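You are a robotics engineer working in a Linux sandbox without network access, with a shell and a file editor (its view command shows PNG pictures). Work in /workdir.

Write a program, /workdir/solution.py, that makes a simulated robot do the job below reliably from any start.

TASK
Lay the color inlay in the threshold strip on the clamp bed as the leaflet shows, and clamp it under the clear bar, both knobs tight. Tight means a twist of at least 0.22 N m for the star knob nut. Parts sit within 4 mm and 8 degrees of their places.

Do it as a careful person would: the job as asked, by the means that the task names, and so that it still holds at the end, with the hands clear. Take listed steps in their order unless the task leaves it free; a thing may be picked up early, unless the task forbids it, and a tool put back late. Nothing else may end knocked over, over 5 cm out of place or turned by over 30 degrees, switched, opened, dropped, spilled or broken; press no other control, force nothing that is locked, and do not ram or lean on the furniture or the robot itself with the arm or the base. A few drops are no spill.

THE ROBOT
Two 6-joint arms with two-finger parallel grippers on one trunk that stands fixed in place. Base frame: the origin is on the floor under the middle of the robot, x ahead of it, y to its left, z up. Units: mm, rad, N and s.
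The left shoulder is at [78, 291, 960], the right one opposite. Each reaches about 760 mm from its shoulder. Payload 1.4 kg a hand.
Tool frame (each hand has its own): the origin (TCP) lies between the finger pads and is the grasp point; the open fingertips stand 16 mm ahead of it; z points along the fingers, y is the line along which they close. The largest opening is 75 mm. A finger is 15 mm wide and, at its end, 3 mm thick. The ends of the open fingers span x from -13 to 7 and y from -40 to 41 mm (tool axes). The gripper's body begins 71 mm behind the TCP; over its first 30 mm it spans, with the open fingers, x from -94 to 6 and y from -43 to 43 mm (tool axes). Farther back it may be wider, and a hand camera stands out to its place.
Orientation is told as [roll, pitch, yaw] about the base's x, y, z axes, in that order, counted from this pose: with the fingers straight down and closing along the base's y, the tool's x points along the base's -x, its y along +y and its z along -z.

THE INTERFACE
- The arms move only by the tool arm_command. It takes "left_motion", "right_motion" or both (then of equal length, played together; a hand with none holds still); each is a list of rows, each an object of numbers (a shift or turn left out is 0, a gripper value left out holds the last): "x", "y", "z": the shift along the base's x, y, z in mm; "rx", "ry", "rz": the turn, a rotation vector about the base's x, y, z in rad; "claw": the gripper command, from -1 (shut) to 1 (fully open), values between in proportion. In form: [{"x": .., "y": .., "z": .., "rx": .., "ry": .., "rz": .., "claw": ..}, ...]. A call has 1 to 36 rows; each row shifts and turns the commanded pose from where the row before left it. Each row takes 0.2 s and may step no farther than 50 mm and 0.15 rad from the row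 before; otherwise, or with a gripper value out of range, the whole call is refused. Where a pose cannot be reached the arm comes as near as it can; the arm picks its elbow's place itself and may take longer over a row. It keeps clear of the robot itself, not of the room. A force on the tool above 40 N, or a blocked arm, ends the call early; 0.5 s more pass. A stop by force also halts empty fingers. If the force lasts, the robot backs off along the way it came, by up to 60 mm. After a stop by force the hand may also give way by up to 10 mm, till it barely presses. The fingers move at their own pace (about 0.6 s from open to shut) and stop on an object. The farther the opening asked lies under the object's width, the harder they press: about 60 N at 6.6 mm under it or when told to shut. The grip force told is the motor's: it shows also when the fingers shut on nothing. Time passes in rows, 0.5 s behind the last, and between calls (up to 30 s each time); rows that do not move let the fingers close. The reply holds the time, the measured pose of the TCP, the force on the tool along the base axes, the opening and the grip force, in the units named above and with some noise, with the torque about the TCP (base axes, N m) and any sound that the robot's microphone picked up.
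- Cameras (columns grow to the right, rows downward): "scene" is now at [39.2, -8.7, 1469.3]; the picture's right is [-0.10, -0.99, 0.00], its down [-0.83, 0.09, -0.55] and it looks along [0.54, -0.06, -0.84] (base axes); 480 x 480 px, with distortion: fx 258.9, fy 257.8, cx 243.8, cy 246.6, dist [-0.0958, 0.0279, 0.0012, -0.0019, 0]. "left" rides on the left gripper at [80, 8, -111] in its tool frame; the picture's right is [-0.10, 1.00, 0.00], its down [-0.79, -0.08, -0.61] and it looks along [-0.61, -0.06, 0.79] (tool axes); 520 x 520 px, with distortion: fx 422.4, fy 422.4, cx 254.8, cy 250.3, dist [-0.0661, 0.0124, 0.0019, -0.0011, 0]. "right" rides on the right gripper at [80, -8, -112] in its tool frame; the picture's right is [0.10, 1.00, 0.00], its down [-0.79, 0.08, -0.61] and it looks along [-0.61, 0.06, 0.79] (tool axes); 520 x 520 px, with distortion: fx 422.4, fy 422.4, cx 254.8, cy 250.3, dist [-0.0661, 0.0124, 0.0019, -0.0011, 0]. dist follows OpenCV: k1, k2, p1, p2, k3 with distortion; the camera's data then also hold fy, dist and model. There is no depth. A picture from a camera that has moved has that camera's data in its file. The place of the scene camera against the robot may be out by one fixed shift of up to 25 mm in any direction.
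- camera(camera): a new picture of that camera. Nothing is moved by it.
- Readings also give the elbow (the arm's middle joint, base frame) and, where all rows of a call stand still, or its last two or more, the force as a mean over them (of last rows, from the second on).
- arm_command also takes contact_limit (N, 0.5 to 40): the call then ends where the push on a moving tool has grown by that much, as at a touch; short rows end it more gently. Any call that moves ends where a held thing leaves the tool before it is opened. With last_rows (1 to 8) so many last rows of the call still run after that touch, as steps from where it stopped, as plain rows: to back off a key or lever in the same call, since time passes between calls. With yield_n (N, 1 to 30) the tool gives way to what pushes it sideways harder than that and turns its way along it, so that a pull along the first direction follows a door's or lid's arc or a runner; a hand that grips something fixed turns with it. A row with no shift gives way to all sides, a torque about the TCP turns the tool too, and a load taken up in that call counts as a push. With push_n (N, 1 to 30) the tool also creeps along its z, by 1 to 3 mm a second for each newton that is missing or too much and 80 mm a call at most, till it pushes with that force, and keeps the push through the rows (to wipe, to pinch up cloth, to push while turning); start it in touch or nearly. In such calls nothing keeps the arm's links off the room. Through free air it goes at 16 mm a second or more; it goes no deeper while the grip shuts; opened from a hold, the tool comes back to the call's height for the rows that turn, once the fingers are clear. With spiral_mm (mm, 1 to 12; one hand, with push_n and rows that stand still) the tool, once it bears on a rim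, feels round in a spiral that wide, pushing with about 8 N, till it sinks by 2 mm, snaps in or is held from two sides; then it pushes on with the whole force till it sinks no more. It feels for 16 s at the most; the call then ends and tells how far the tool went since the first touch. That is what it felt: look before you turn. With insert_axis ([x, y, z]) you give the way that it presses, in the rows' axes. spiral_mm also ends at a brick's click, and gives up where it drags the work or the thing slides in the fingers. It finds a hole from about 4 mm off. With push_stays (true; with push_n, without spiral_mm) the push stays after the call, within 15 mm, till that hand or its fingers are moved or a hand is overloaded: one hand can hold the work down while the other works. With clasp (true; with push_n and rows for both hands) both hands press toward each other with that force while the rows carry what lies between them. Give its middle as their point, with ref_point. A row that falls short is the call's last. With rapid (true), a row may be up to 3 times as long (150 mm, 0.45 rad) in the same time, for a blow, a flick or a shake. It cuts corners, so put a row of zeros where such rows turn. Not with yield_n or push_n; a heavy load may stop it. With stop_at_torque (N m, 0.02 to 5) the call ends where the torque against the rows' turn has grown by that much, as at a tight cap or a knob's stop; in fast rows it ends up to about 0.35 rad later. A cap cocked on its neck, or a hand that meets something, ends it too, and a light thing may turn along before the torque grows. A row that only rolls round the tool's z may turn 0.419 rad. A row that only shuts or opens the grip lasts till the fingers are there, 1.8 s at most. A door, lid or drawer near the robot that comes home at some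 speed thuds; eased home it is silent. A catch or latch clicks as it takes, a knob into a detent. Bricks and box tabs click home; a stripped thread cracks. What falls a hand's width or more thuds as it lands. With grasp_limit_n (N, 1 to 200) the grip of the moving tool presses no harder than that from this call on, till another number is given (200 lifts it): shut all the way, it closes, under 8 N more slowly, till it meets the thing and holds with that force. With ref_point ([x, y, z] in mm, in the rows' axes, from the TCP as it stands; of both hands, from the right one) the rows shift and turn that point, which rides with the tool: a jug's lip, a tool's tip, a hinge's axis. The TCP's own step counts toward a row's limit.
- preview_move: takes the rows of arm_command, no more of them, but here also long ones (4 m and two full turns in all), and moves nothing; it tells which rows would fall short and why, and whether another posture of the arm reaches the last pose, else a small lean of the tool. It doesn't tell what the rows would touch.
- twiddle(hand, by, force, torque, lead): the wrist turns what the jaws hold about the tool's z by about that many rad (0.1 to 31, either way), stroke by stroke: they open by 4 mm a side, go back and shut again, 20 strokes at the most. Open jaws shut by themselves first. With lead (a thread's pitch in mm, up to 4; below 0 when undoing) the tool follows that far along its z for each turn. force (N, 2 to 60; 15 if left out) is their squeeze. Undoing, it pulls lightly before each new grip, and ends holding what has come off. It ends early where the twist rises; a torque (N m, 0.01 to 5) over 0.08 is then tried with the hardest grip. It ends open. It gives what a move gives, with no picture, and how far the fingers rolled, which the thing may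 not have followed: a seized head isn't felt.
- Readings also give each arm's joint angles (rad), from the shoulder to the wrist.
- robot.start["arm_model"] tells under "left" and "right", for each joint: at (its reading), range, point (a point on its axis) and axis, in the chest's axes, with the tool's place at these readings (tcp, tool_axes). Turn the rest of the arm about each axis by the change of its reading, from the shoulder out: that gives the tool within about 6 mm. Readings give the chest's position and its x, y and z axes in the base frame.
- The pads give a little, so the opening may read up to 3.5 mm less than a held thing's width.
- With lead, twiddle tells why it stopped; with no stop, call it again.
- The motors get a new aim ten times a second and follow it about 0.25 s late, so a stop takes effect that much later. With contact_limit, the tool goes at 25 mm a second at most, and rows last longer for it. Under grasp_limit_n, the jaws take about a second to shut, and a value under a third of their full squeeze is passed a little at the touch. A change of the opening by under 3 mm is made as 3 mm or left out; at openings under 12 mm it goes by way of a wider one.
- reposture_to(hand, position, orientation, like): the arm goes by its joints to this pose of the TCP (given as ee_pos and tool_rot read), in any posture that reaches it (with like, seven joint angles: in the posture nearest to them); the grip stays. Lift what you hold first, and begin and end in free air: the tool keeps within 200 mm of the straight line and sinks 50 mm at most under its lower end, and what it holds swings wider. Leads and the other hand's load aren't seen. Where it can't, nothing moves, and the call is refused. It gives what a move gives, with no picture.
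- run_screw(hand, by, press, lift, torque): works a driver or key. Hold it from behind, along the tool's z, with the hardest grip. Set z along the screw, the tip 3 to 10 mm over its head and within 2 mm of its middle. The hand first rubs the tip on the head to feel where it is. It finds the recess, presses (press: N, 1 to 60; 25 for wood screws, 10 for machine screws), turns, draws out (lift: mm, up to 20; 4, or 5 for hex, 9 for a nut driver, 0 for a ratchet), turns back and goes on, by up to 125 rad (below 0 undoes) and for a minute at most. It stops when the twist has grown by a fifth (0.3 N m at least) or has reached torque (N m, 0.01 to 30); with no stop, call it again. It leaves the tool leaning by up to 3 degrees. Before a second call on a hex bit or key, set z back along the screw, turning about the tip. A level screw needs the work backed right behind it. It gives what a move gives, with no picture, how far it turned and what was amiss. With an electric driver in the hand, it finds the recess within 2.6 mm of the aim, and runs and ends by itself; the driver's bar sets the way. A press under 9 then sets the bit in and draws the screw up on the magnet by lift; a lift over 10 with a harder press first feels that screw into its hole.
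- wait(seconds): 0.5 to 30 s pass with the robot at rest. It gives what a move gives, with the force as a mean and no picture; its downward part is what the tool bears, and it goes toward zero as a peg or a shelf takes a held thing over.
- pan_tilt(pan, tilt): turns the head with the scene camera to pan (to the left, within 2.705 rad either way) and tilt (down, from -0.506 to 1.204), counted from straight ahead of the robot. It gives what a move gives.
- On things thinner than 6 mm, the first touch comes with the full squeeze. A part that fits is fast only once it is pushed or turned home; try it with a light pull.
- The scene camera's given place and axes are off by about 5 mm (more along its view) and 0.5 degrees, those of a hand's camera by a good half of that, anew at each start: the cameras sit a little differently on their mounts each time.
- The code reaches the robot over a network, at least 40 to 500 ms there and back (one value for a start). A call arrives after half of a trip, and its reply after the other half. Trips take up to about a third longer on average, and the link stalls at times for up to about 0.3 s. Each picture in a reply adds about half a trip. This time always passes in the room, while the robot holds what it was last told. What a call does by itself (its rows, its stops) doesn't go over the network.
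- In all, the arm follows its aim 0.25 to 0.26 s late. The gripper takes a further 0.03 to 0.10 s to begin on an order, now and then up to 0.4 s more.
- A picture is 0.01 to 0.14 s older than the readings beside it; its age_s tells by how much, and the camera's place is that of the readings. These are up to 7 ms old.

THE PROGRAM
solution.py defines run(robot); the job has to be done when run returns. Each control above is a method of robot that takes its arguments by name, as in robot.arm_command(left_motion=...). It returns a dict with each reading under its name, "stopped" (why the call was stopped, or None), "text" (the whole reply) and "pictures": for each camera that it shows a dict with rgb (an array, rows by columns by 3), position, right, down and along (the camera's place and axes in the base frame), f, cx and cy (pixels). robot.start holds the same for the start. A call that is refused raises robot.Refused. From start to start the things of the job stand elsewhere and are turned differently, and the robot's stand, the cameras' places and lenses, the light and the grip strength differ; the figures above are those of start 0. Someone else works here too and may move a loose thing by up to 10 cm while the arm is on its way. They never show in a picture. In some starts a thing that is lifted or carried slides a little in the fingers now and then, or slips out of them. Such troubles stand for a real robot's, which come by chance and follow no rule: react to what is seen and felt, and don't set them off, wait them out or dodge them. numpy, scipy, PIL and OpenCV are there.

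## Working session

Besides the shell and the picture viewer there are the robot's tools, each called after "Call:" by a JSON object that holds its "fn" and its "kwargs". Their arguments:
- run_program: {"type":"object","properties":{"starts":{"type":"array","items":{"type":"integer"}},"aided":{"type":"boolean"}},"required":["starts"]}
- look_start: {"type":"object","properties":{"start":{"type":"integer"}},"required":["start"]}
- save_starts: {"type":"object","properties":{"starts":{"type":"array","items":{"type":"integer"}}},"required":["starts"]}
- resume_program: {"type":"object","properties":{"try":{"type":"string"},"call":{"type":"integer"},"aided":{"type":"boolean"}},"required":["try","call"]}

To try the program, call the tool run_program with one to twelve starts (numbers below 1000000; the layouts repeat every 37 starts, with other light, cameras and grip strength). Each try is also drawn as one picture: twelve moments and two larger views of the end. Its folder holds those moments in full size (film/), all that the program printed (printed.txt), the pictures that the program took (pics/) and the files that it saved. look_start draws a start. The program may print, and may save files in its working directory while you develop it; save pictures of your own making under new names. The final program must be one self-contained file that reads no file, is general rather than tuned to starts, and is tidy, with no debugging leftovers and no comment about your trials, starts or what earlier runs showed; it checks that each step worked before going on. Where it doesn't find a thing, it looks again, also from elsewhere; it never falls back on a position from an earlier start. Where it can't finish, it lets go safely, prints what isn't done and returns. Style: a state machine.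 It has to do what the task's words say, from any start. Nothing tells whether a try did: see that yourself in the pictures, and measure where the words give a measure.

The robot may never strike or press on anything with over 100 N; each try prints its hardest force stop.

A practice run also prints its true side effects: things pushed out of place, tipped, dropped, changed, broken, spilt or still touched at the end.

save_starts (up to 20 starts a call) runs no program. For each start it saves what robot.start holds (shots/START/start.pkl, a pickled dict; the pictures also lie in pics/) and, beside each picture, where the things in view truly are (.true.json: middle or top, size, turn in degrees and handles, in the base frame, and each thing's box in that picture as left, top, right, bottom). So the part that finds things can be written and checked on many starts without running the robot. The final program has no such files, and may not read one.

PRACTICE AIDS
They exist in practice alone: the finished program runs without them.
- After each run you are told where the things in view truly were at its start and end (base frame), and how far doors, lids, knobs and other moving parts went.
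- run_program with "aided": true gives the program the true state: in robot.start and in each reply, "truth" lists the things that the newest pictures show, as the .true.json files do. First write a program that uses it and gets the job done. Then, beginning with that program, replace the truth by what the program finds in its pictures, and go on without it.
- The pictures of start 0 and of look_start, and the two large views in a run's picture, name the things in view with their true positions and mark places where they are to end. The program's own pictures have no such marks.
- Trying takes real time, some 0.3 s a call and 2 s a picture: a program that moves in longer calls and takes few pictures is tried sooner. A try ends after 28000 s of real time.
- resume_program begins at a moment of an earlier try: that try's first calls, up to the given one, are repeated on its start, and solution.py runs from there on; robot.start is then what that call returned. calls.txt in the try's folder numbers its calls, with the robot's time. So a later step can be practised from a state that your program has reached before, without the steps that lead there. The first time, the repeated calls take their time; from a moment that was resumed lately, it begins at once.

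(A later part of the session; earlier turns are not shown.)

```bash
cd /workdir && ls && wc -l src/*.py && cat src/00_head.py src/10_geom.py src/20_arm.py
```

```text
bak
dev
pics
runs
shots
solution.py
src
start0
    14 src/00_head.py
   179 src/10_geom.py
   330 src/20_arm.py
   123 src/30_view.py
   156 src/40_things.py
   126 src/50_fit.py
   322 src/55_find.py
   378 src/60_bench.py
   217 src/70_plan.py
   394 src/80_work.py
   182 src/82_clasp.py
    87 src/85_screw.py
   187 src/90_job.py
  2695 total
"""Lays the colour inlay in the threshold strip and clamps it under the clear bar."""

import collections
import enum
import functools
import itertools
import math

import cv2
import numpy as np
from scipy.optimize import least_squares
from scipy.spatial import ConvexHull
from scipy.spatial.transform import Rotation

# ----------------------------------------------------------------- geometry

UP = np.array([0.0, 0.0, 1.0])
FINGERS_DOWN = np.diag([-1.0, 1.0, -1.0])


def spin(axis, angle):
    """The rotation about axis 0, 1 or 2; an array of angles gives an array of rotations."""
    R = np.zeros(np.shape(angle) + (3, 3))
    i, j = (axis + 1) % 3, (axis + 2) % 3
    R[..., axis, axis] = 1
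    R[..., i, i] = R[..., j, j] = np.cos(angle)
    R[..., j, i] = np.sin(angle)
    R[..., i, j] = -R[..., j, i]
    return R


def rot_x(angle):
    return spin(0, angle)


def rot_y(angle):
    return spin(1, angle)


def rot_z(angle):
    return spin(2, angle)


def rot_exp(v):
    v = np.asarray(v, float)
    angle = np.linalg.norm(v, axis=-1)[..., None, None]
    K = np.cross(np.eye(3), v[..., None, :])
    return np.eye(3) + np.sinc(angle / math.pi) * K + np.sinc(angle / math.tau) ** 2 / 2 * K @ K


def rot_log(R):
    return Rotation.from_matrix(R.reshape(-1, 3, 3)).as_rotvec().reshape(R.shape[:-1])


def unit(v):
    v = np.asarray(v, float)
    return v / (np.linalg.norm(v, axis=-1, keepdims=True) + 1e-12)


def wrap(a, period=math.tau):
    return (a + period / 2) % period - period / 2


def pose(p=(0, 0, 0), R=np.eye(3)):
    T = np.zeros(np.broadcast_shapes(np.shape(p)[:-1], np.shape(R)[:-2]) + (4, 4))
    T[..., :3, 3], T[..., :3, :3], T[..., 3, 3] = p, R, 1
    return T


def inverse(T):
    R = np.swapaxes(T[..., :3, :3], -1, -2)
    return pose(-(R @ T[..., :3, 3:])[..., 0], R)


def apply(T, points):
    moved = np.asarray(points, float) @ np.swapaxes(T[..., :3, :3], -1, -2)
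    return moved + (T[:3, 3] if T.ndim == 2 else T[..., None, :3, 3])


def shifted(T, d):
    return pose(T[..., :3, 3] + d, T[..., :3, :3])


def nudged(T, x):
    """T shifted by x[:3] and turned by x[3:] about its own origin, in the parent's axes."""
    return pose(T[..., :3, 3] + x[..., :3], rot_exp(x[..., 3:]) @ T[..., :3, :3])


def offset(T, origin):
    """The x for which nudged(origin, x) is T."""
    turn = rot_log(T[..., :3, :3] @ np.swapaxes(origin[..., :3, :3], -1, -2))
    return np.concatenate([T[..., :3, 3] - origin[..., :3, 3], turn], axis=-1)


def distance(A, B):
    x = offset(A, B)
    return np.linalg.norm(x[:3]), np.linalg.norm(x[3:])


def heading(T):
    return math.atan2(T[1, 0], T[0, 0])


def tilt(T):
    return math.acos(np.clip(T[2, 2], -1, 1))


def attitude(yaw, lean=0.0, roll=0.0):
    """Hand turned by yaw, leaning about its closing axis, which roll takes out of level."""
    return rot_z(yaw) @ rot_x(roll) @ rot_y(lean) @ FINGERS_DOWN


def grid(*axes):
    """Every combination of the given values, as one flat array for each axis."""
    return [a.ravel() for a in np.meshgrid(*axes, indexing="ij")]


def degrees(first, last, step):
    return np.radians(np.arange(first, last + step / 2, step))


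def in_batches(function, poses, size):
    """One number for each pose, worked out for so many poses at a time."""
    flat = poses.reshape(-1, 4, 4)
    return np.concatenate([function(some) for some in np.array_split(flat, 1 + len(flat) // size)]).reshape(poses.shape[:-2])


def lowest(R, points):
    """The height of the lowest of the points, turned by each of many rotations."""
    return functools.reduce(np.minimum, (R[..., 2, :] @ point for point in points[ConvexHull(points).vertices]))


def logistic(x):
    return 1 / (1 + np.exp(-np.clip(x, -30, 30)))


class Solid:
    """A convex body with points sampled along its edges, from a least radius outward."""

    def __init__(self, corners, spacing=2.0, fillet=0.0, beyond=0.0):
        hull = ConvexHull(corners)
        self.corners = hull.points[hull.vertices]
        self.fillet = fillet
        planes = []
        for e in hull.equations:
            if not any(e[:3] @ p[:3] > 0.99999 for p in planes):
                planes.append(e)
        self.planes = np.array(planes)
        on = abs(self.corners @ self.planes[:, :3].T + self.planes[:, 3]) < 0.02
        rows = []
        for i, j in itertools.combinations(range(len(self.corners)), 2):
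            faces = np.nonzero(on[i] & on[j])[0]
            if len(faces) == 2:
                a, d = self.corners[i], self.corners[j] - self.corners[i]
                count = max(1, int(np.linalg.norm(d) / spacing))
                normals = self.planes[faces, :3].ravel()
                rows += [np.r_[a + d * k / (count + 1), unit(d), normals, np.linalg.norm(d) / count]
                         for k in range(1, count + 1)]
        rows = np.array([row for row in rows if math.hypot(*row[:2]) >= beyond])
        self.points, self.tangents, self.face_a, self.face_b, self.lengths = np.split(rows, [3, 6, 9, 12], axis=1)

    def hollowed(self):
        """Turns the edges into those of a recess of this shape, open at the top."""
        level = abs(self.tangents[:, 2]) < 0.5
        self.points, self.tangents, self.lengths = self.points[level], self.tangents[level], self.lengths[level]
        self.face_a = -(self.face_a + self.face_b)[level] * (1, 1, 0)
        self.face_b = 0 * self.face_a + UP
        return self

    def hides(self, eye, points, margin=0.0):
        """Whether the sight lines from eye to the points pass through the body (its own frame)."""
        grown = self.planes[:, 3] - self.fillet - margin
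        start = self.planes[:, :3] @ eye + grown
        rate = (points - eye) @ self.planes[:, :3].T
        t = -start / np.where(abs(rate) < 1e-9, 1e-9, rate)
        enter = np.where(rate < 0, t, 0).max(axis=1)
        leave = np.where(rate >= 0, t, 1).min(axis=1)
        return enter < leave


def prism(outline, low, high):
    return [(x, y, z) for x, y in outline for z in (low, high)]


def box(length, width, low, high):
    return prism([(i * length / 2, j * width / 2) for i in (-1, 1) for j in (-1, 1)], low, high)


def lathe(profile, centre=(0, 0), sides=16):
    turns = np.arange(sides) * 2 * math.pi / sides
    return [(centre[0] + r * math.cos(a), centre[1] + r * math.sin(a), z) for r, z in profile for a in turns]




# ----------------------------------------------------------------- the arms

UPPER_ARM, FOREARM, FOREARM_BEND = 264.0, math.hypot(245, 60), math.atan2(60, 245)
SHOULDER_LINK, WRIST_LINK = 20.0, 74.0
TCP_FROM_WRIST = np.array([43.8, 0.0, 166.3])
JOINT_LOW = np.array([-2.583, -1.536, 0.035, -1.536, 0.035, -2.059])
JOINT_HIGH = np.array([3.019, 2.059, 2.7, 1.536, 3.107, 2.059])
FRICTION = np.array([2.8, 7.0, 3.5, 4.5, 4.5, 4.0]) / 1000
MOST_SAG = np.array([20.0, 50.0, 50.0, 80.0, 80.0, 80.0]) / 1000
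STIFFNESS = np.array([80.0, 80.0, 80.0, 10.0, 10.0, 10.0]) * 1000
FULL_OPENING = 75.0
UNMODELLED = np.diag(np.array([0.4, 0.4, 0.4, 0.001, 0.001, 0.001]) ** 2)


class Setback(Exception):
    """A step did not work out; the state machine decides how to go on."""


def shoulder(side):
    return np.array([60.0, -300.0 * side, 960.0])


def forward(side, q):
    """Tool poses in the base frame for joint angles q (the six that move)."""
    swing, lift, elbow, wrist, sideways, roll = np.moveaxis(q, -1, 0)
    tip, fore = lift + elbow + wrist - math.pi, lift + elbow - FOREARM_BEND
    out = SHOULDER_LINK + UPPER_ARM * np.sin(lift) + FOREARM * np.sin(fore) - WRIST_LINK * np.sin(tip)
    up = UPPER_ARM * np.cos(lift) + FOREARM * np.cos(fore) - WRIST_LINK * np.cos(tip)
    R = rot_z(side * swing) @ rot_y(tip) @ rot_x(side * (math.pi / 2 - sideways)) @ rot_z(-side * roll)
    R = R @ FINGERS_DOWN
    p = np.stack([out * np.cos(swing), side * out * np.sin(swing), up], axis=-1)
    return pose(p + shoulder(side) + R @ TCP_FROM_WRIST, R)


def backward(side, T):
    """Joint angles for tool poses, and how far the elbow is from stretched out, in mm."""
    w = T[..., :3, 3] - T[..., :3, :3] @ TCP_FROM_WRIST - shoulder(side)
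    swing = np.arctan2(w[..., 1], w[..., 0])
    R = rot_z(-swing) @ T[..., :3, :3]
    tip, sideways = np.arctan2(-R[..., 0, 2], -R[..., 2, 2]), np.arcsin(np.clip(R[..., 1, 2], -1, 1))
    R = rot_x(-sideways) @ rot_y(-tip) @ R @ FINGERS_DOWN
    out = np.hypot(w[..., 0], w[..., 1]) - SHOULDER_LINK + WRIST_LINK * np.sin(tip)
    up = w[..., 2] + WRIST_LINK * np.cos(tip)
    span = np.hypot(out, up)
    bend = np.arccos(np.clip((span ** 2 - UPPER_ARM ** 2 - FOREARM ** 2) / (2 * UPPER_ARM * FOREARM), -1, 1))
    lift = np.arctan2(out, up) - np.arctan2(FOREARM * np.sin(bend), UPPER_ARM + FOREARM * np.cos(bend))
    elbow = bend + FOREARM_BEND
    roll = -side * np.arctan2(R[..., 1, 0], R[..., 0, 0])
    q = [side * swing, lift, elbow, tip + math.pi - lift - elbow, math.pi / 2 - side * sideways, roll]
    return np.stack(q, axis=-1), UPPER_ARM + FOREARM - span


def gravity_torques(side, q):
    """Rough torques of the arm's own weight on its joints, in N m."""
    swing, lift, elbow, wrist, sideways, roll = np.moveaxis(q, -1, 0)
    tip = lift + elbow + wrist - math.pi
    upper, fore = UPPER_ARM * np.sin(lift), FOREARM * np.sin(lift + elbow - FOREARM_BEND)
    bent = rot_y(tip) @ rot_x(side * (math.pi / 2 - sideways))
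    R = bent @ rot_z(-side * roll) @ FINGERS_DOWN
    hand = R @ np.array([20.0, 0.0, 60.0])
    moment = np.cross(hand, -0.9 * UP)
    at_wrist = 0.9 * hand[..., 0] - 1.15 * WRIST_LINK * np.sin(tip)
    at_elbow = at_wrist + 2.0 * fore
    torques = [0 * swing, at_elbow + 3.3 * upper, at_elbow, at_wrist,
               -side * (moment * bent[..., 0]).sum(-1), side * (moment * R[..., 2]).sum(-1)]
    return np.stack(torques, axis=-1) / 102


class Calibration:
    """Where a hand truly is on the bench, given its joint readings; learnt from pictures.

    The unknowns are the joints' zero errors, their sag under load and their play, small
    displacements of the arm's foot and of the hand on the wrist, and a smooth drift of the hand's
    place with the posture, which is largest where the elbow is nearly straight.
    """

    ZERO, SAG, PLAY, FOOT, FLANGE, DRIFT = (slice(6 * k, 6 * k + 6 if k < 5 else None) for k in range(6))
    SPREAD = np.r_[[0.03] * 6, 1e-6, 0.003, 0.003, 0.015, 0.02, 0.02, 0.002, [0.0007] * 5,
                   [18.0] * 3, [0.012] * 3, [1.0] * 3, [0.004] * 3,
                   np.outer([1.5] * 6 + [0], [1, 1, 1]).ravel() + np.r_[[0] * 18, 6, 1, 2]]

    def __init__(self, side, base):
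        self.side, self.base = side, base
        self.x = np.zeros(len(self.SPREAD))
        self.covariance = np.diag(self.SPREAD ** 2)
        self.sightings = []
        self.slack = np.zeros(6)
        self.last_miss = np.eye(4)

    def moved(self, change):
        """Follows each joint through its play, from -1 to 1."""
        self.slack = np.clip(self.slack + change / 0.004, -1, 1)

    def modelled(self, q, slack, x):
        straight = np.logaddexp(0, (0.98 - q[..., 2:3]) / 0.04) * 0.1
        shapes = np.concatenate([q - (0.2, 0.8, 1.0, 1.1, 1.57, 0.0), straight], axis=-1) * (1, 1, 1, 1, 1, 0.3, 1)
        drift = (shapes[..., None] * x[..., self.DRIFT].reshape(*x.shape[:-1], 7, 3)).sum(axis=-2)
        true = q + x[..., self.ZERO] + x[..., self.SAG] * gravity_torques(self.side, q) + x[..., self.PLAY] * slack
        T = shifted(forward(self.side, true), (rot_z(self.side * q[..., 0]) @ drift[..., None])[..., 0])
        foot = pose(shoulder(self.side))
        return self.base @ nudged(foot, x[..., self.FOOT]) @ inverse(foot) @ T @ nudged(np.eye(4), x[..., self.FLANGE])

    def slopes(self, q, slack):
        steps = self.SPREAD * 1e-3
        T = self.modelled(q[:, None], slack[:, None], self.x + np.diag(steps))
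        return np.swapaxes(offset(T, self.modelled(q, slack, self.x)[:, None]), 1, 2) / steps

    def tool(self, q):
        return self.modelled(q, self.slack, self.x) @ self.last_miss

    def joints(self, T, margin=0.08):
        """The readings at which the tool is truly at T, and whether the arm gets there with a margin to its stops."""
        told = inverse(self.base) @ T
        for _ in range(4):
            q, spare = backward(self.side, told)
            told = forward(self.side, q) @ inverse(self.tool(q)) @ T
        q, spare = backward(self.side, told)
        inside = np.all((q > JOINT_LOW + margin) & (q < JOINT_HIGH - margin), axis=-1)
        return q, inside & (spare > 0.5 + 40 * margin)

    def noise(self, J):
        loose = J[..., self.ZERO] * (0.0015, 0.0005, 0.0005, 0.0015, 0.0012, 0.0012)
        return loose @ np.swapaxes(loose, -1, -2) + UNMODELLED

    def doubt(self, q):
        J = self.slopes(q[None], self.slack[None])[0]
        return J @ self.covariance @ J.T + self.noise(J)

    def learn(self, q, T, information):
        """Takes in that the tool was seen at T."""
        noise = self.noise(self.slopes(q[None], self.slack[None])[0])
        weight = np.linalg.inv(np.eye(6) + information @ noise) @ information
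        self.sightings.append((q, self.slack, T, (weight + weight.T) / 2))
        Q, slack, seen, W = (np.array(column) for column in zip(*self.sightings[-120:]))
        prior = np.diag(self.SPREAD ** -2.0)
        for _ in range(3):
            J, e = self.slopes(Q, slack), offset(self.modelled(Q, slack, self.x), seen)
            trust = 1 / (1 + np.einsum("ni,nij,nj->n", e, W, e) / 40)
            JW = np.swapaxes(J, 1, 2) @ W * trust[:, None, None]
            self.covariance = np.linalg.inv(prior + (JW @ J).sum(axis=0))
            self.x = self.x - self.covariance @ (prior @ self.x + np.einsum("naj,nj->a", JW, e))
        self.last_miss = inverse(self.modelled(q, self.slack, self.x)) @ T


def between(a, b, shares):
    return np.add(a, np.outer(shares, np.subtract(b, a)))


def eased(count):
    """Shares of a way for count rows, with a gentle start and end."""
    speed = np.minimum(1, np.minimum(np.arange(1, count + 1), np.arange(count, 0, -1)) / 3)
    return np.cumsum(speed) / speed.sum()


class Lag:
    """By how much each joint stays behind its aim, learnt from the moves through free air.

    There is a sag that changes slowly with posture and load, and a drag against the way that the
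    joint last went, which grows up to the joint's friction.
    """

    def __init__(self):
        self.sag, self.friction, self.drag = np.zeros(6), FRICTION, np.zeros(6)
        self.covariance = np.array([np.diag([0.003, friction / 2]) ** 2 for friction in FRICTION])

    def follow(self, change):
        self.drag = np.clip(self.drag + change, -self.friction, self.friction)
        self.covariance[:, 0, 0] += 2e-5 * abs(change).max()

    def load_changed(self):
        self.covariance[:, 0, 0] += 0.015 ** 2

    def unload(self):
        self.sag = np.zeros(6)
        self.load_changed()

    def learn(self, lag):
        share = self.drag / self.friction
        slope = np.c_[np.ones(6), share]
        spread = (self.covariance * slope[:, None]).sum(axis=2)
        gain = spread / ((spread * slope).sum(axis=1, keepdims=True) + 0.002 ** 2)
        self.covariance -= gain[:, :, None] * spread[:, None]
        self.covariance += np.diag([0.0008, 0.0002]) ** 2
        sag, friction = gain.T * (lag - self.sag - self.drag)
        self.sag = np.clip(self.sag + sag, -MOST_SAG, MOST_SAG)
        self.friction = np.clip(self.friction + friction, FRICTION / 3, FRICTION * 3)
        self.drag = share * self.friction


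class Stopped(Setback):
    """The robot ended a move early."""


def play(parts, rest=1, opening=None, **options):
    """Sends one arm, or both together, through their aims, which are joint angles."""
    motions = {arm.name + "_motion": arm.rows(aims, rest) for arm, aims in parts.items()}
    for rows in motions.values():
        if opening is not None:
            rows[0]["claw"] = float(np.clip(2 * opening / FULL_OPENING - 1, -1, 1))
    for first in range(0, len(rows), 36):
        some = {name: rows[first:first + 36] for name, rows in motions.items()}
        reply = next(iter(parts)).robot.arm_command(**some, **options)
        for arm in parts:
            arm.read(reply)
        if reply["stopped"] or "hand out of reach" in reply["text"]:
            for arm in parts:
                arm.aim, arm.lag.drag = arm.q, np.zeros(6)
                arm.lag.load_changed()
            raise Stopped(f"a move was {reply['stopped'] or 'cut short'}")


class Arm:
    """Moves one arm through true poses on the bench, making up for the lag of its joints."""

    def __init__(self, robot, name):
        self.robot, self.name = robot, name
        self.side = 1 if name == "right" else -1
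        self.model, self.lag = Calibration(self.side, np.eye(4)), Lag()
        self.q = np.delete(robot.start[name + "_joint angles"], 2)
        self.read(robot.start)
        self.aim = self.q
        self.told_mount = inverse(forward(self.side, self.q)) @ View(robot.start["pictures"][name]).told
        self.mount = self.told_mount
        self.held = self.in_hand = None

    def read(self, reply):
        R = Rotation.from_euler("xyz", reply[self.name + "_tool_rot"]).as_matrix()
        q = backward(self.side, pose(reply[self.name + "_ee_pos"], R @ FINGERS_DOWN))[0]
        self.model.moved(q - self.q)
        self.q = q
        self.opening = float(reply[self.name + "_grip_width"])
        self.moment = np.array(reply[self.name + "_moment"], float)
        trace(self, reply)  #dbg

    @property
    def tool(self):
        return self.model.tool(self.q)

    def joints(self, poses):
        """Joint angles for true poses; where the arm falls just short of one, the hand leans out a little."""
        places, q, reached = poses[..., :3, 3], 0.0, np.zeros(poses.shape[:-2], bool)
        axes = unit(np.cross(places - apply(self.model.base, shoulder(self.side)), UP))
        for lean in degrees(0, 6, 0.5):
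            leaning, reachable = self.model.joints(pose(places, rot_exp(lean * axes) @ poses[..., :3, :3]), 0.0)
            q, reached = np.where(reached[..., None], q, leaning), reached | reachable
            if reached.all():
                return q
        raise Setback(f"the {self.name} arm does not reach there")

    def rows(self, aims, rest):
        """The rows of a call that goes through the aims, which are joint angles, and then stands still."""
        aims = np.array([self.aim, *aims, *[aims[-1] if len(aims) else self.aim] * rest])
        for change in np.diff(aims, axis=0):
            self.lag.follow(change)
        self.aim, poses = aims[-1], forward(self.side, aims)
        return [dict(zip(("x", "y", "z", "rx", "ry", "rz"), map(float, step))) for step in offset(poses[1:], poses[:-1])]

    def play(self, aims, rest=1, opening=None, **options):
        play({self: aims}, rest, opening, **options)

    def sampled(self, way, step):
        """As few points on way(shares), a curve of joint angles, as the step in mm allows."""
        for count in itertools.count(2):
            aims = way(np.r_[0, eased(count)])
            x = offset(forward(self.side, aims[1:]), forward(self.side, aims[:-1]))
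            if np.linalg.norm(x[:, :3], axis=1).max() < step and np.linalg.norm(x[:, 3:], axis=1).max() < min(0.12, step / 80):
                return aims[1:]

    def sweep(self, way, step=42.0, opening=None):
        self.play(self.sampled(way, step), 2, opening)
        self.lag.learn(self.aim - self.q)

    def slopes(self, q):
        """How the fingertips shift and turn with each joint."""
        tips = forward(self.side, q + 1e-5 * np.eye(7, 6)) @ pose(FINGER_LENGTH * UP)
        return offset(tips[:6], tips[6]) / 1e-5

    def way_to(self, T, step, force=(0, 0, 0)):
        """Aims that take up the joints' friction and then lead to the true pose T, to push there with a force."""
        end = self.joints(T)
        drag = self.lag.friction * np.clip((end - self.q) / 0.002, -1, 1)
        start = self.aim - self.lag.drag + drag
        end = end + self.lag.sag + drag + self.slopes(end)[:, :3] @ force / STIFFNESS
        return [start, *self.sampled(lambda shares: between(start, end, shares), step)]

    def move(self, T, step=6.0, opening=None):
        """A short, fine move through free air."""
        self.play(self.way_to(T, step), 1, opening)
        self.lag.learn(self.aim - self.q)
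        log("     move", show(offset(self.tool, T)), "sag", self.lag.sag * 1000, self.lag.friction * 1000)  #dbg

    def settle(self, T, within=0.7, axes=(1, 1, 0.5), tries=4):
        for _ in range(tries):
            self.move(T)
            error = offset(self.tool, T)
            if np.linalg.norm(error[:3] * axes) < within and np.linalg.norm(error[3:]) < 0.012:
                return
        if np.linalg.norm(error[:3]) > 6:
            self.lag.unload()
            raise Setback(f"something is in the way of the {self.name} hand")

    def press(self, T, force=(0, 0, 0), step=3.0):
        """Heads for T, where the hand is to meet something and push on it; returns how far it ends from T."""
        self.play(self.way_to(T, step, force), 2)
        log("     press", show(offset(self.tool, T)))  #dbg
        return offset(self.tool, T)

    def way_along(self, poses, forces):
        """Aims that lead the tool through true poses, a row for each, pushing with one force or one for each."""
        joints = self.joints(poses)
        drags = self.lag.friction * np.clip(np.gradient(joints, axis=0) / 0.002, -1, 1)
        forces = np.broadcast_to(forces, (len(joints), 3))
        return joints + self.lag.sag + drags + [self.slopes(q)[:, :3] @ f / STIFFNESS for q, f in zip(joints, forces)]

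    def follow(self, poses, forces=(0, 0, 0), rest=1):
        self.play(self.way_along(poses, forces), rest)

    def relax(self, opening=None, down=0.0):
        """Takes all strain but a downward force out of the joints, so that the hand stays put when it then lets go."""
        aim = self.q + self.lag.sag - down * self.slopes(self.q)[:, 2] / STIFFNESS
        self.play(between(self.aim, aim, (0.5, 1)))
        self.lag.drag = np.zeros(6)
        if opening is not None:
            self.play([], opening=opening, grasp_limit_n=200)

    def set_opening(self, opening, force=200):
        self.play([], opening=opening, grasp_limit_n=force)
        self.play([], rest=2)
```

```bash
cd /workdir && cat src/85_screw.py src/90_job.py
```

```text
class Screw:
    """A knob on its stud, turned stroke by stroke by the hand that reaches round it best."""

    OPENING, GRIP = 52.0, 45
    SNUG, FIRM = 0.22, 0.5
    NEARLY_DOWN, ALL_BUT_DOWN, LOWEST = STUD_TOP - 4.8, STUD_TOP - 6.0, STUD_TOP - 11.0

    def __init__(self, bench, knob):
        self.bench, self.knob = bench, knob
        yaws, ways = degrees(0, 350, 10), []
        for arm in bench.arms:
            poses = np.swapaxes([self.hand(yaws, lean) for lean in range(len(LEANS))], 0, 1)
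            cost = np.maximum(posture_cost(arm, poses), posture_cost(arm, shifted(poses, HOVER * UP)))
            cost += room_cost(clearance(poses, hand_points(arm, self.OPENING), bench.obstacles([knob])), 3)
            for steps, slowness in ((14, 0.0), (8, 1.5)):
                worst, swing = worst_within(cost, steps) + slowness, steps * yaws[1] / 2
                yaw, lean = np.unravel_index(worst.argmin(), worst.shape)
                ways.append((worst.min(), arm, lean, yaws[yaw] - swing, swing))
        cost, self.arm, self.lean, self.middle, self.swing = min(ways, key=lambda way: way[0])
        log("screw", self.arm.name, cost, np.degrees(LEANS[self.lean]), np.degrees(self.middle), np.degrees(self.swing))  #dbg
        if not np.isfinite(cost):
            raise Setback("no hand reaches round the knob")
        self.yaw = self.middle

    @property
    def level(self):
        return self.knob.T[2, 3]

    def hand(self, yaw, lean=None):
        lean = self.lean if lean is None else lean
        return pose(self.knob.T[:3, 3] + HUB_HEIGHT * UP, rot_z(yaw)) @ pose(-FINGER_ENDS[lean], attitude(0, LEANS[lean]))

    def flat(self, sense):
        """The yaw at which the pads lie on the star's flats with most room to turn, clockwise for a sense of 1."""
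        first = self.middle + sense * self.swing
        return first - sense * (sense * (first - heading(self.knob.T)) % KNOB.period)

    def swing_to(self, yaw, force=(0, 0, 0)):
        self.arm.follow(self.hand(np.linspace(self.yaw, yaw, 2 + int(abs(yaw - self.yaw) / 0.125))), force, 2)
        self.yaw = yaw

    def grip(self):
        self.arm.set_opening(0, self.GRIP)
        if not 31 < self.arm.opening < 41:
            self.knob.forget()
            raise Setback("the knob is not on its stud")

    def twist(self, angle):
        """Turns the knob clockwise by up to the angle, with a new grip if need be. Returns how far."""
        arm, sense = self.arm, np.sign(angle)
        if sense * (self.yaw - self.middle) < 0.1 - self.swing:
            arm.relax(self.OPENING)
            self.swing_to(self.flat(sense))
            arm.lag.learn(arm.aim - arm.q)
            if distance(arm.tool, self.hand(self.yaw))[0] > 2.5:
                arm.move(self.hand(self.yaw))
            self.grip()
        angle = sense * min(abs(angle), sense * (self.yaw - self.middle) + self.swing)
        self.swing_to(self.yaw - angle, -0.5 * UP)
        self.knob.T = screwed(self.knob.T, angle)
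        log("  twist", self.level, np.degrees(self.yaw), show(offset(arm.tool, self.hand(self.yaw))), arm.moment[2], arm.opening)  #dbg
        return angle

    def turn_down(self, level, torque, back=0.0):
        """Turns the knob till it is down to the level or has borne the torque twice running, and then back by an angle.

        Returns whether it has borne the torque.
        """
        bench, arm, self.yaw = self.bench, self.arm, self.flat(1)
        bench.use(arm)
        bench.travel(arm, shifted(self.hand(self.yaw), HOVER * UP), self.OPENING)
        bench.look(arm)
        arm.settle(shifted(self.hand(self.yaw), 14 * UP), 1.5)
        arm.move(self.hand(self.yaw))
        self.grip()
        borne, step = 0, 8
        while borne < 2 and self.level > level:
            self.twist(math.radians(step))
            borne = borne + 1 if arm.moment[2] > torque else 0
            step = 5 if borne else 12 if arm.moment[2] > 0.14 else 140 if self.level > self.ALL_BUT_DOWN else 30
        while back > 0.01:
            back += self.twist(-back)
        arm.relax(self.OPENING)
        arm.move(shifted(self.hand(self.yaw), 2 * HOVER * UP))
        return borne == 2


# ----------------------------------------------------------------- the state machine

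State = enum.Enum("State", "SURVEY CHOOSE SPREAD INSPECT FIND FETCH TAKE SHIFT LAY CHECK TIGHTEN RECOVER RETIRE DONE")
Step = collections.namedtuple("Step", "kind place")
STEPS = [Step(STRIP, 0), *(Step(piece, place) for piece in PIECES for place in (0, 1)),
         Step(BAR, 0), Step(KNOB, 0), Step(KNOB, 1)]
MOST_SETBACKS, MOST_GRIPS, MOST_TOWS, EASY = 8, 14, 10, 6.0


class Job:
    """Goes through the leaflet's steps; each state does its part and names the state to follow."""

    def __init__(self, robot):
        self.robot = robot
        self.bench = Bench(robot)
        self.worker = Worker(self.bench)
        self.done, self.surveyed, self.crowded, self.inspected, self.tight = {}, False, True, False, False
        self.step = self.thing = self.planner = self.arm = self.trouble = None
        self.setbacks, self.grips, self.tows, self.jams = collections.Counter(), collections.Counter(), 0, []

    def run(self, state=State.SURVEY):
        while state is not State.DONE:
            snapshot(self, state)  #dbg
            log("STATE", state.name, self.step and (self.step.kind.name, self.step.place), CALLS())  #dbg
            try:
                state = getattr(self, state.name.lower())()
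            except (Setback, self.robot.Refused, ValueError, IndexError, TypeError, RuntimeError) as trouble:
                self.trouble = trouble
                isinstance(trouble, Setback) or log("CRASH", __import__("traceback").format_exc())  #dbg
                log("SETBACK", trouble)  #dbg
                state = State.DONE if state is State.RETIRE else State.RECOVER
        left = [f"laying a {step.kind.name}" for step in STEPS if step not in self.done]
        left += ["tightening the knobs"] * (not self.tight)
        print(f"Not done: {', '.join(left)} ({self.trouble})." if left else "The inlay is laid and clamped.")

    def survey(self):
        self.bench.survey()
        self.surveyed = True
        return State.CHOOSE

    def choose(self):
        """Takes up the first step that is not done, with the loose thing nearest to its place."""
        self.done = {step: thing for step, thing in self.done.items() if thing.laid}
        step = next((step for step in STEPS if step not in self.done), None)
        if step is None:
            self.step = None
            return State.TIGHTEN
        if step.kind is BAR and not self.inspected:
            return State.SPREAD if self.crowded else State.INSPECT
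        goal = self.worker.place_of(*step)

        def remoteness(thing):
            place = thing.last_place if thing.T is None else thing.middle
            return 400 if place is None else abs(place[1] - 3 * goal[1, 3])

        if step != self.step:
            self.step = step
            self.thing = min((thing for thing in self.bench.all_of(step.kind) if not thing.laid), key=remoteness)
            self.planner = Planner(self.bench, self.thing, goal)
        return State.FIND

    def spread(self):
        """The last piece but one was pushed outward to make room for the last; it is moved back toward its place."""
        self.crowded = False
        self.worker.slide_inward(self.done[Step(PIECES[-1], 0)], 2.0)
        return State.INSPECT

    def inspect(self):
        """Looks the whole inlay over before it is covered; a piece that has left its seat is to be laid again."""
        for place in (0, 1):
            pieces = [self.done[Step(kind, place)] for kind in PIECES]
            point = np.mean([piece.middle for piece in pieces], axis=0)
            view = self.bench.look_at(self.bench.nearest_arm(point), point, 230, 0.0, 0.4)
            if view is None:
                raise Setback("the inlay cannot be looked over")
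            self.worker.fit_inlay(view)
            for piece in [piece for piece in pieces if not self.worker.shows_seated(piece, view)]:
                if not self.worker.piece_is_seated(piece, view):
                    piece.forget()
        self.inspected = all(thing.laid for thing in self.done.values())
        self.step = None
        return State.CHOOSE

    def find(self):
        self.bench.search([self.thing], self.thing.last_place)
        if self.thing.T is None:
            raise Setback(f"a {self.thing.kind.name} cannot be found")
        return State.FETCH if self.thing.kind is BAR else State.TAKE

    def fetch(self):
        """One hand takes the bar where it lies, or both bring it to the front; from far behind the bed it is towed first."""
        plan, behind = self.planner.pick(), self.thing.middle[0] > 50
        if plan and not behind:
            return State.TAKE
        grip_cost, clasp = plan.cost if plan else np.inf, Clasp(self.bench, self.planner)
        if behind and min(grip_cost, clasp.cost) > EASY + 3 * len(self.jams) and self.tows < MOST_TOWS:
            tow = Tow(self.bench, self.thing, min(grip_cost, clasp.cost) > 16, self.jams)
            if tow.cost < np.inf:
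                self.tows += 1
                tow.draw()
                return State.FIND
        if grip_cost <= clasp.cost + 0.5:
            return State.TAKE
        clasp.carry()
        return State.FIND

    def take(self):
        self.grips[self.step] += 1
        self.arm = self.worker.take(self.planner)
        cost = self.planner.laying(self.arm, self.arm.in_hand[None])[0][0]
        log("  laying cost", cost)  #dbg
        return State.LAY if cost < (6 if self.grips[self.step] < 3 else np.inf) else State.SHIFT

    def shift(self):
        """The grip will not do for laying the thing: it is put down where a better one can be had."""
        if self.grips[self.step] > MOST_GRIPS:
            raise Setback(f"no grip will do for laying the {self.thing.kind.name}")
        self.worker.put_aside(self.arm, self.planner)
        return State.FIND

    def lay(self):
        goal = self.planner.laying(self.arm, self.arm.in_hand[None])[1][0]
        if self.step.kind is STRIP:
            self.worker.lay_slab(self.arm, goal, 8)
        elif self.step.kind is BAR:
            self.worker.lay_slab(self.arm, goal, STUD_TOP - goal[2, 3])
        elif self.step.kind is KNOB:
            self.worker.start_knob(self.arm, goal)
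        else:
            self.worker.lay_piece(self.arm, goal)
        return State.CHECK

    def check(self):
        if self.step.kind is STRIP:
            in_place = self.worker.fit_inlay(self.bench.look(self.arm)).share > 0.7
        elif self.step.kind is BAR:
            in_place = self.worker.bar_is_seated(self.thing)
        elif self.step.kind is KNOB:
            in_place = self.worker.knob_is_on(self.bench.look(self.arm), self.thing)
        else:
            self.thing.seat, self.thing.laid = self.step.kind.seats[self.step.place], True
            self.thing.T, view = self.worker.place_of(*self.step), self.bench.look(self.arm)
            self.worker.fit_inlay(view)
            in_place = self.worker.piece_is_seated(self.thing, view)
        if not in_place:
            if self.step.kind is not BAR:
                self.thing.forget()
            raise Setback(f"the {self.thing.kind.name} does not lie in its place")
        self.thing.laid, self.done[self.step] = True, self.thing
        return State.CHOOSE

    def tighten(self):
        """Takes the knobs in turn. The first to bear levers the bar up against the other, so it is eased again."""
        left, right = (Screw(self.bench, self.done[Step(KNOB, place)]) for place in (0, 1))
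        if left.level > Screw.NEARLY_DOWN:
            left.turn_down(Screw.NEARLY_DOWN, Screw.SNUG)
        for screw, torque, back in ((right, Screw.SNUG, STROKE), (left, Screw.FIRM, 0), (right, Screw.FIRM, 0),
                                    (left, Screw.FIRM, 0)):
            if not screw.turn_down(Screw.LOWEST, torque, back):
                screw.knob.laid = False
                raise Setback("a knob turns without getting tight")
        self.tight = True
        return State.RETIRE

    def recover(self):
        """Empties the hands and has another go at the step, unless it has failed too often."""
        self.setbacks[self.step] += 1
        if self.setbacks[self.step] > MOST_SETBACKS + 2:
            return State.RETIRE
        for arm in sorted(self.bench.arms, key=lambda arm: bool(arm.held)) if self.surveyed else ():
            self.worker.back_off(arm)
            if arm.held:
                self.worker.put_aside(arm, self.planner)
        if self.setbacks[self.step] > MOST_SETBACKS:
            return State.RETIRE
        return State.CHOOSE if self.surveyed else State.SURVEY

    def retire(self):
        for arm in self.bench.arms:
            self.bench.park(arm)
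        return State.DONE


def run(robot):
    Job(robot).run()
```

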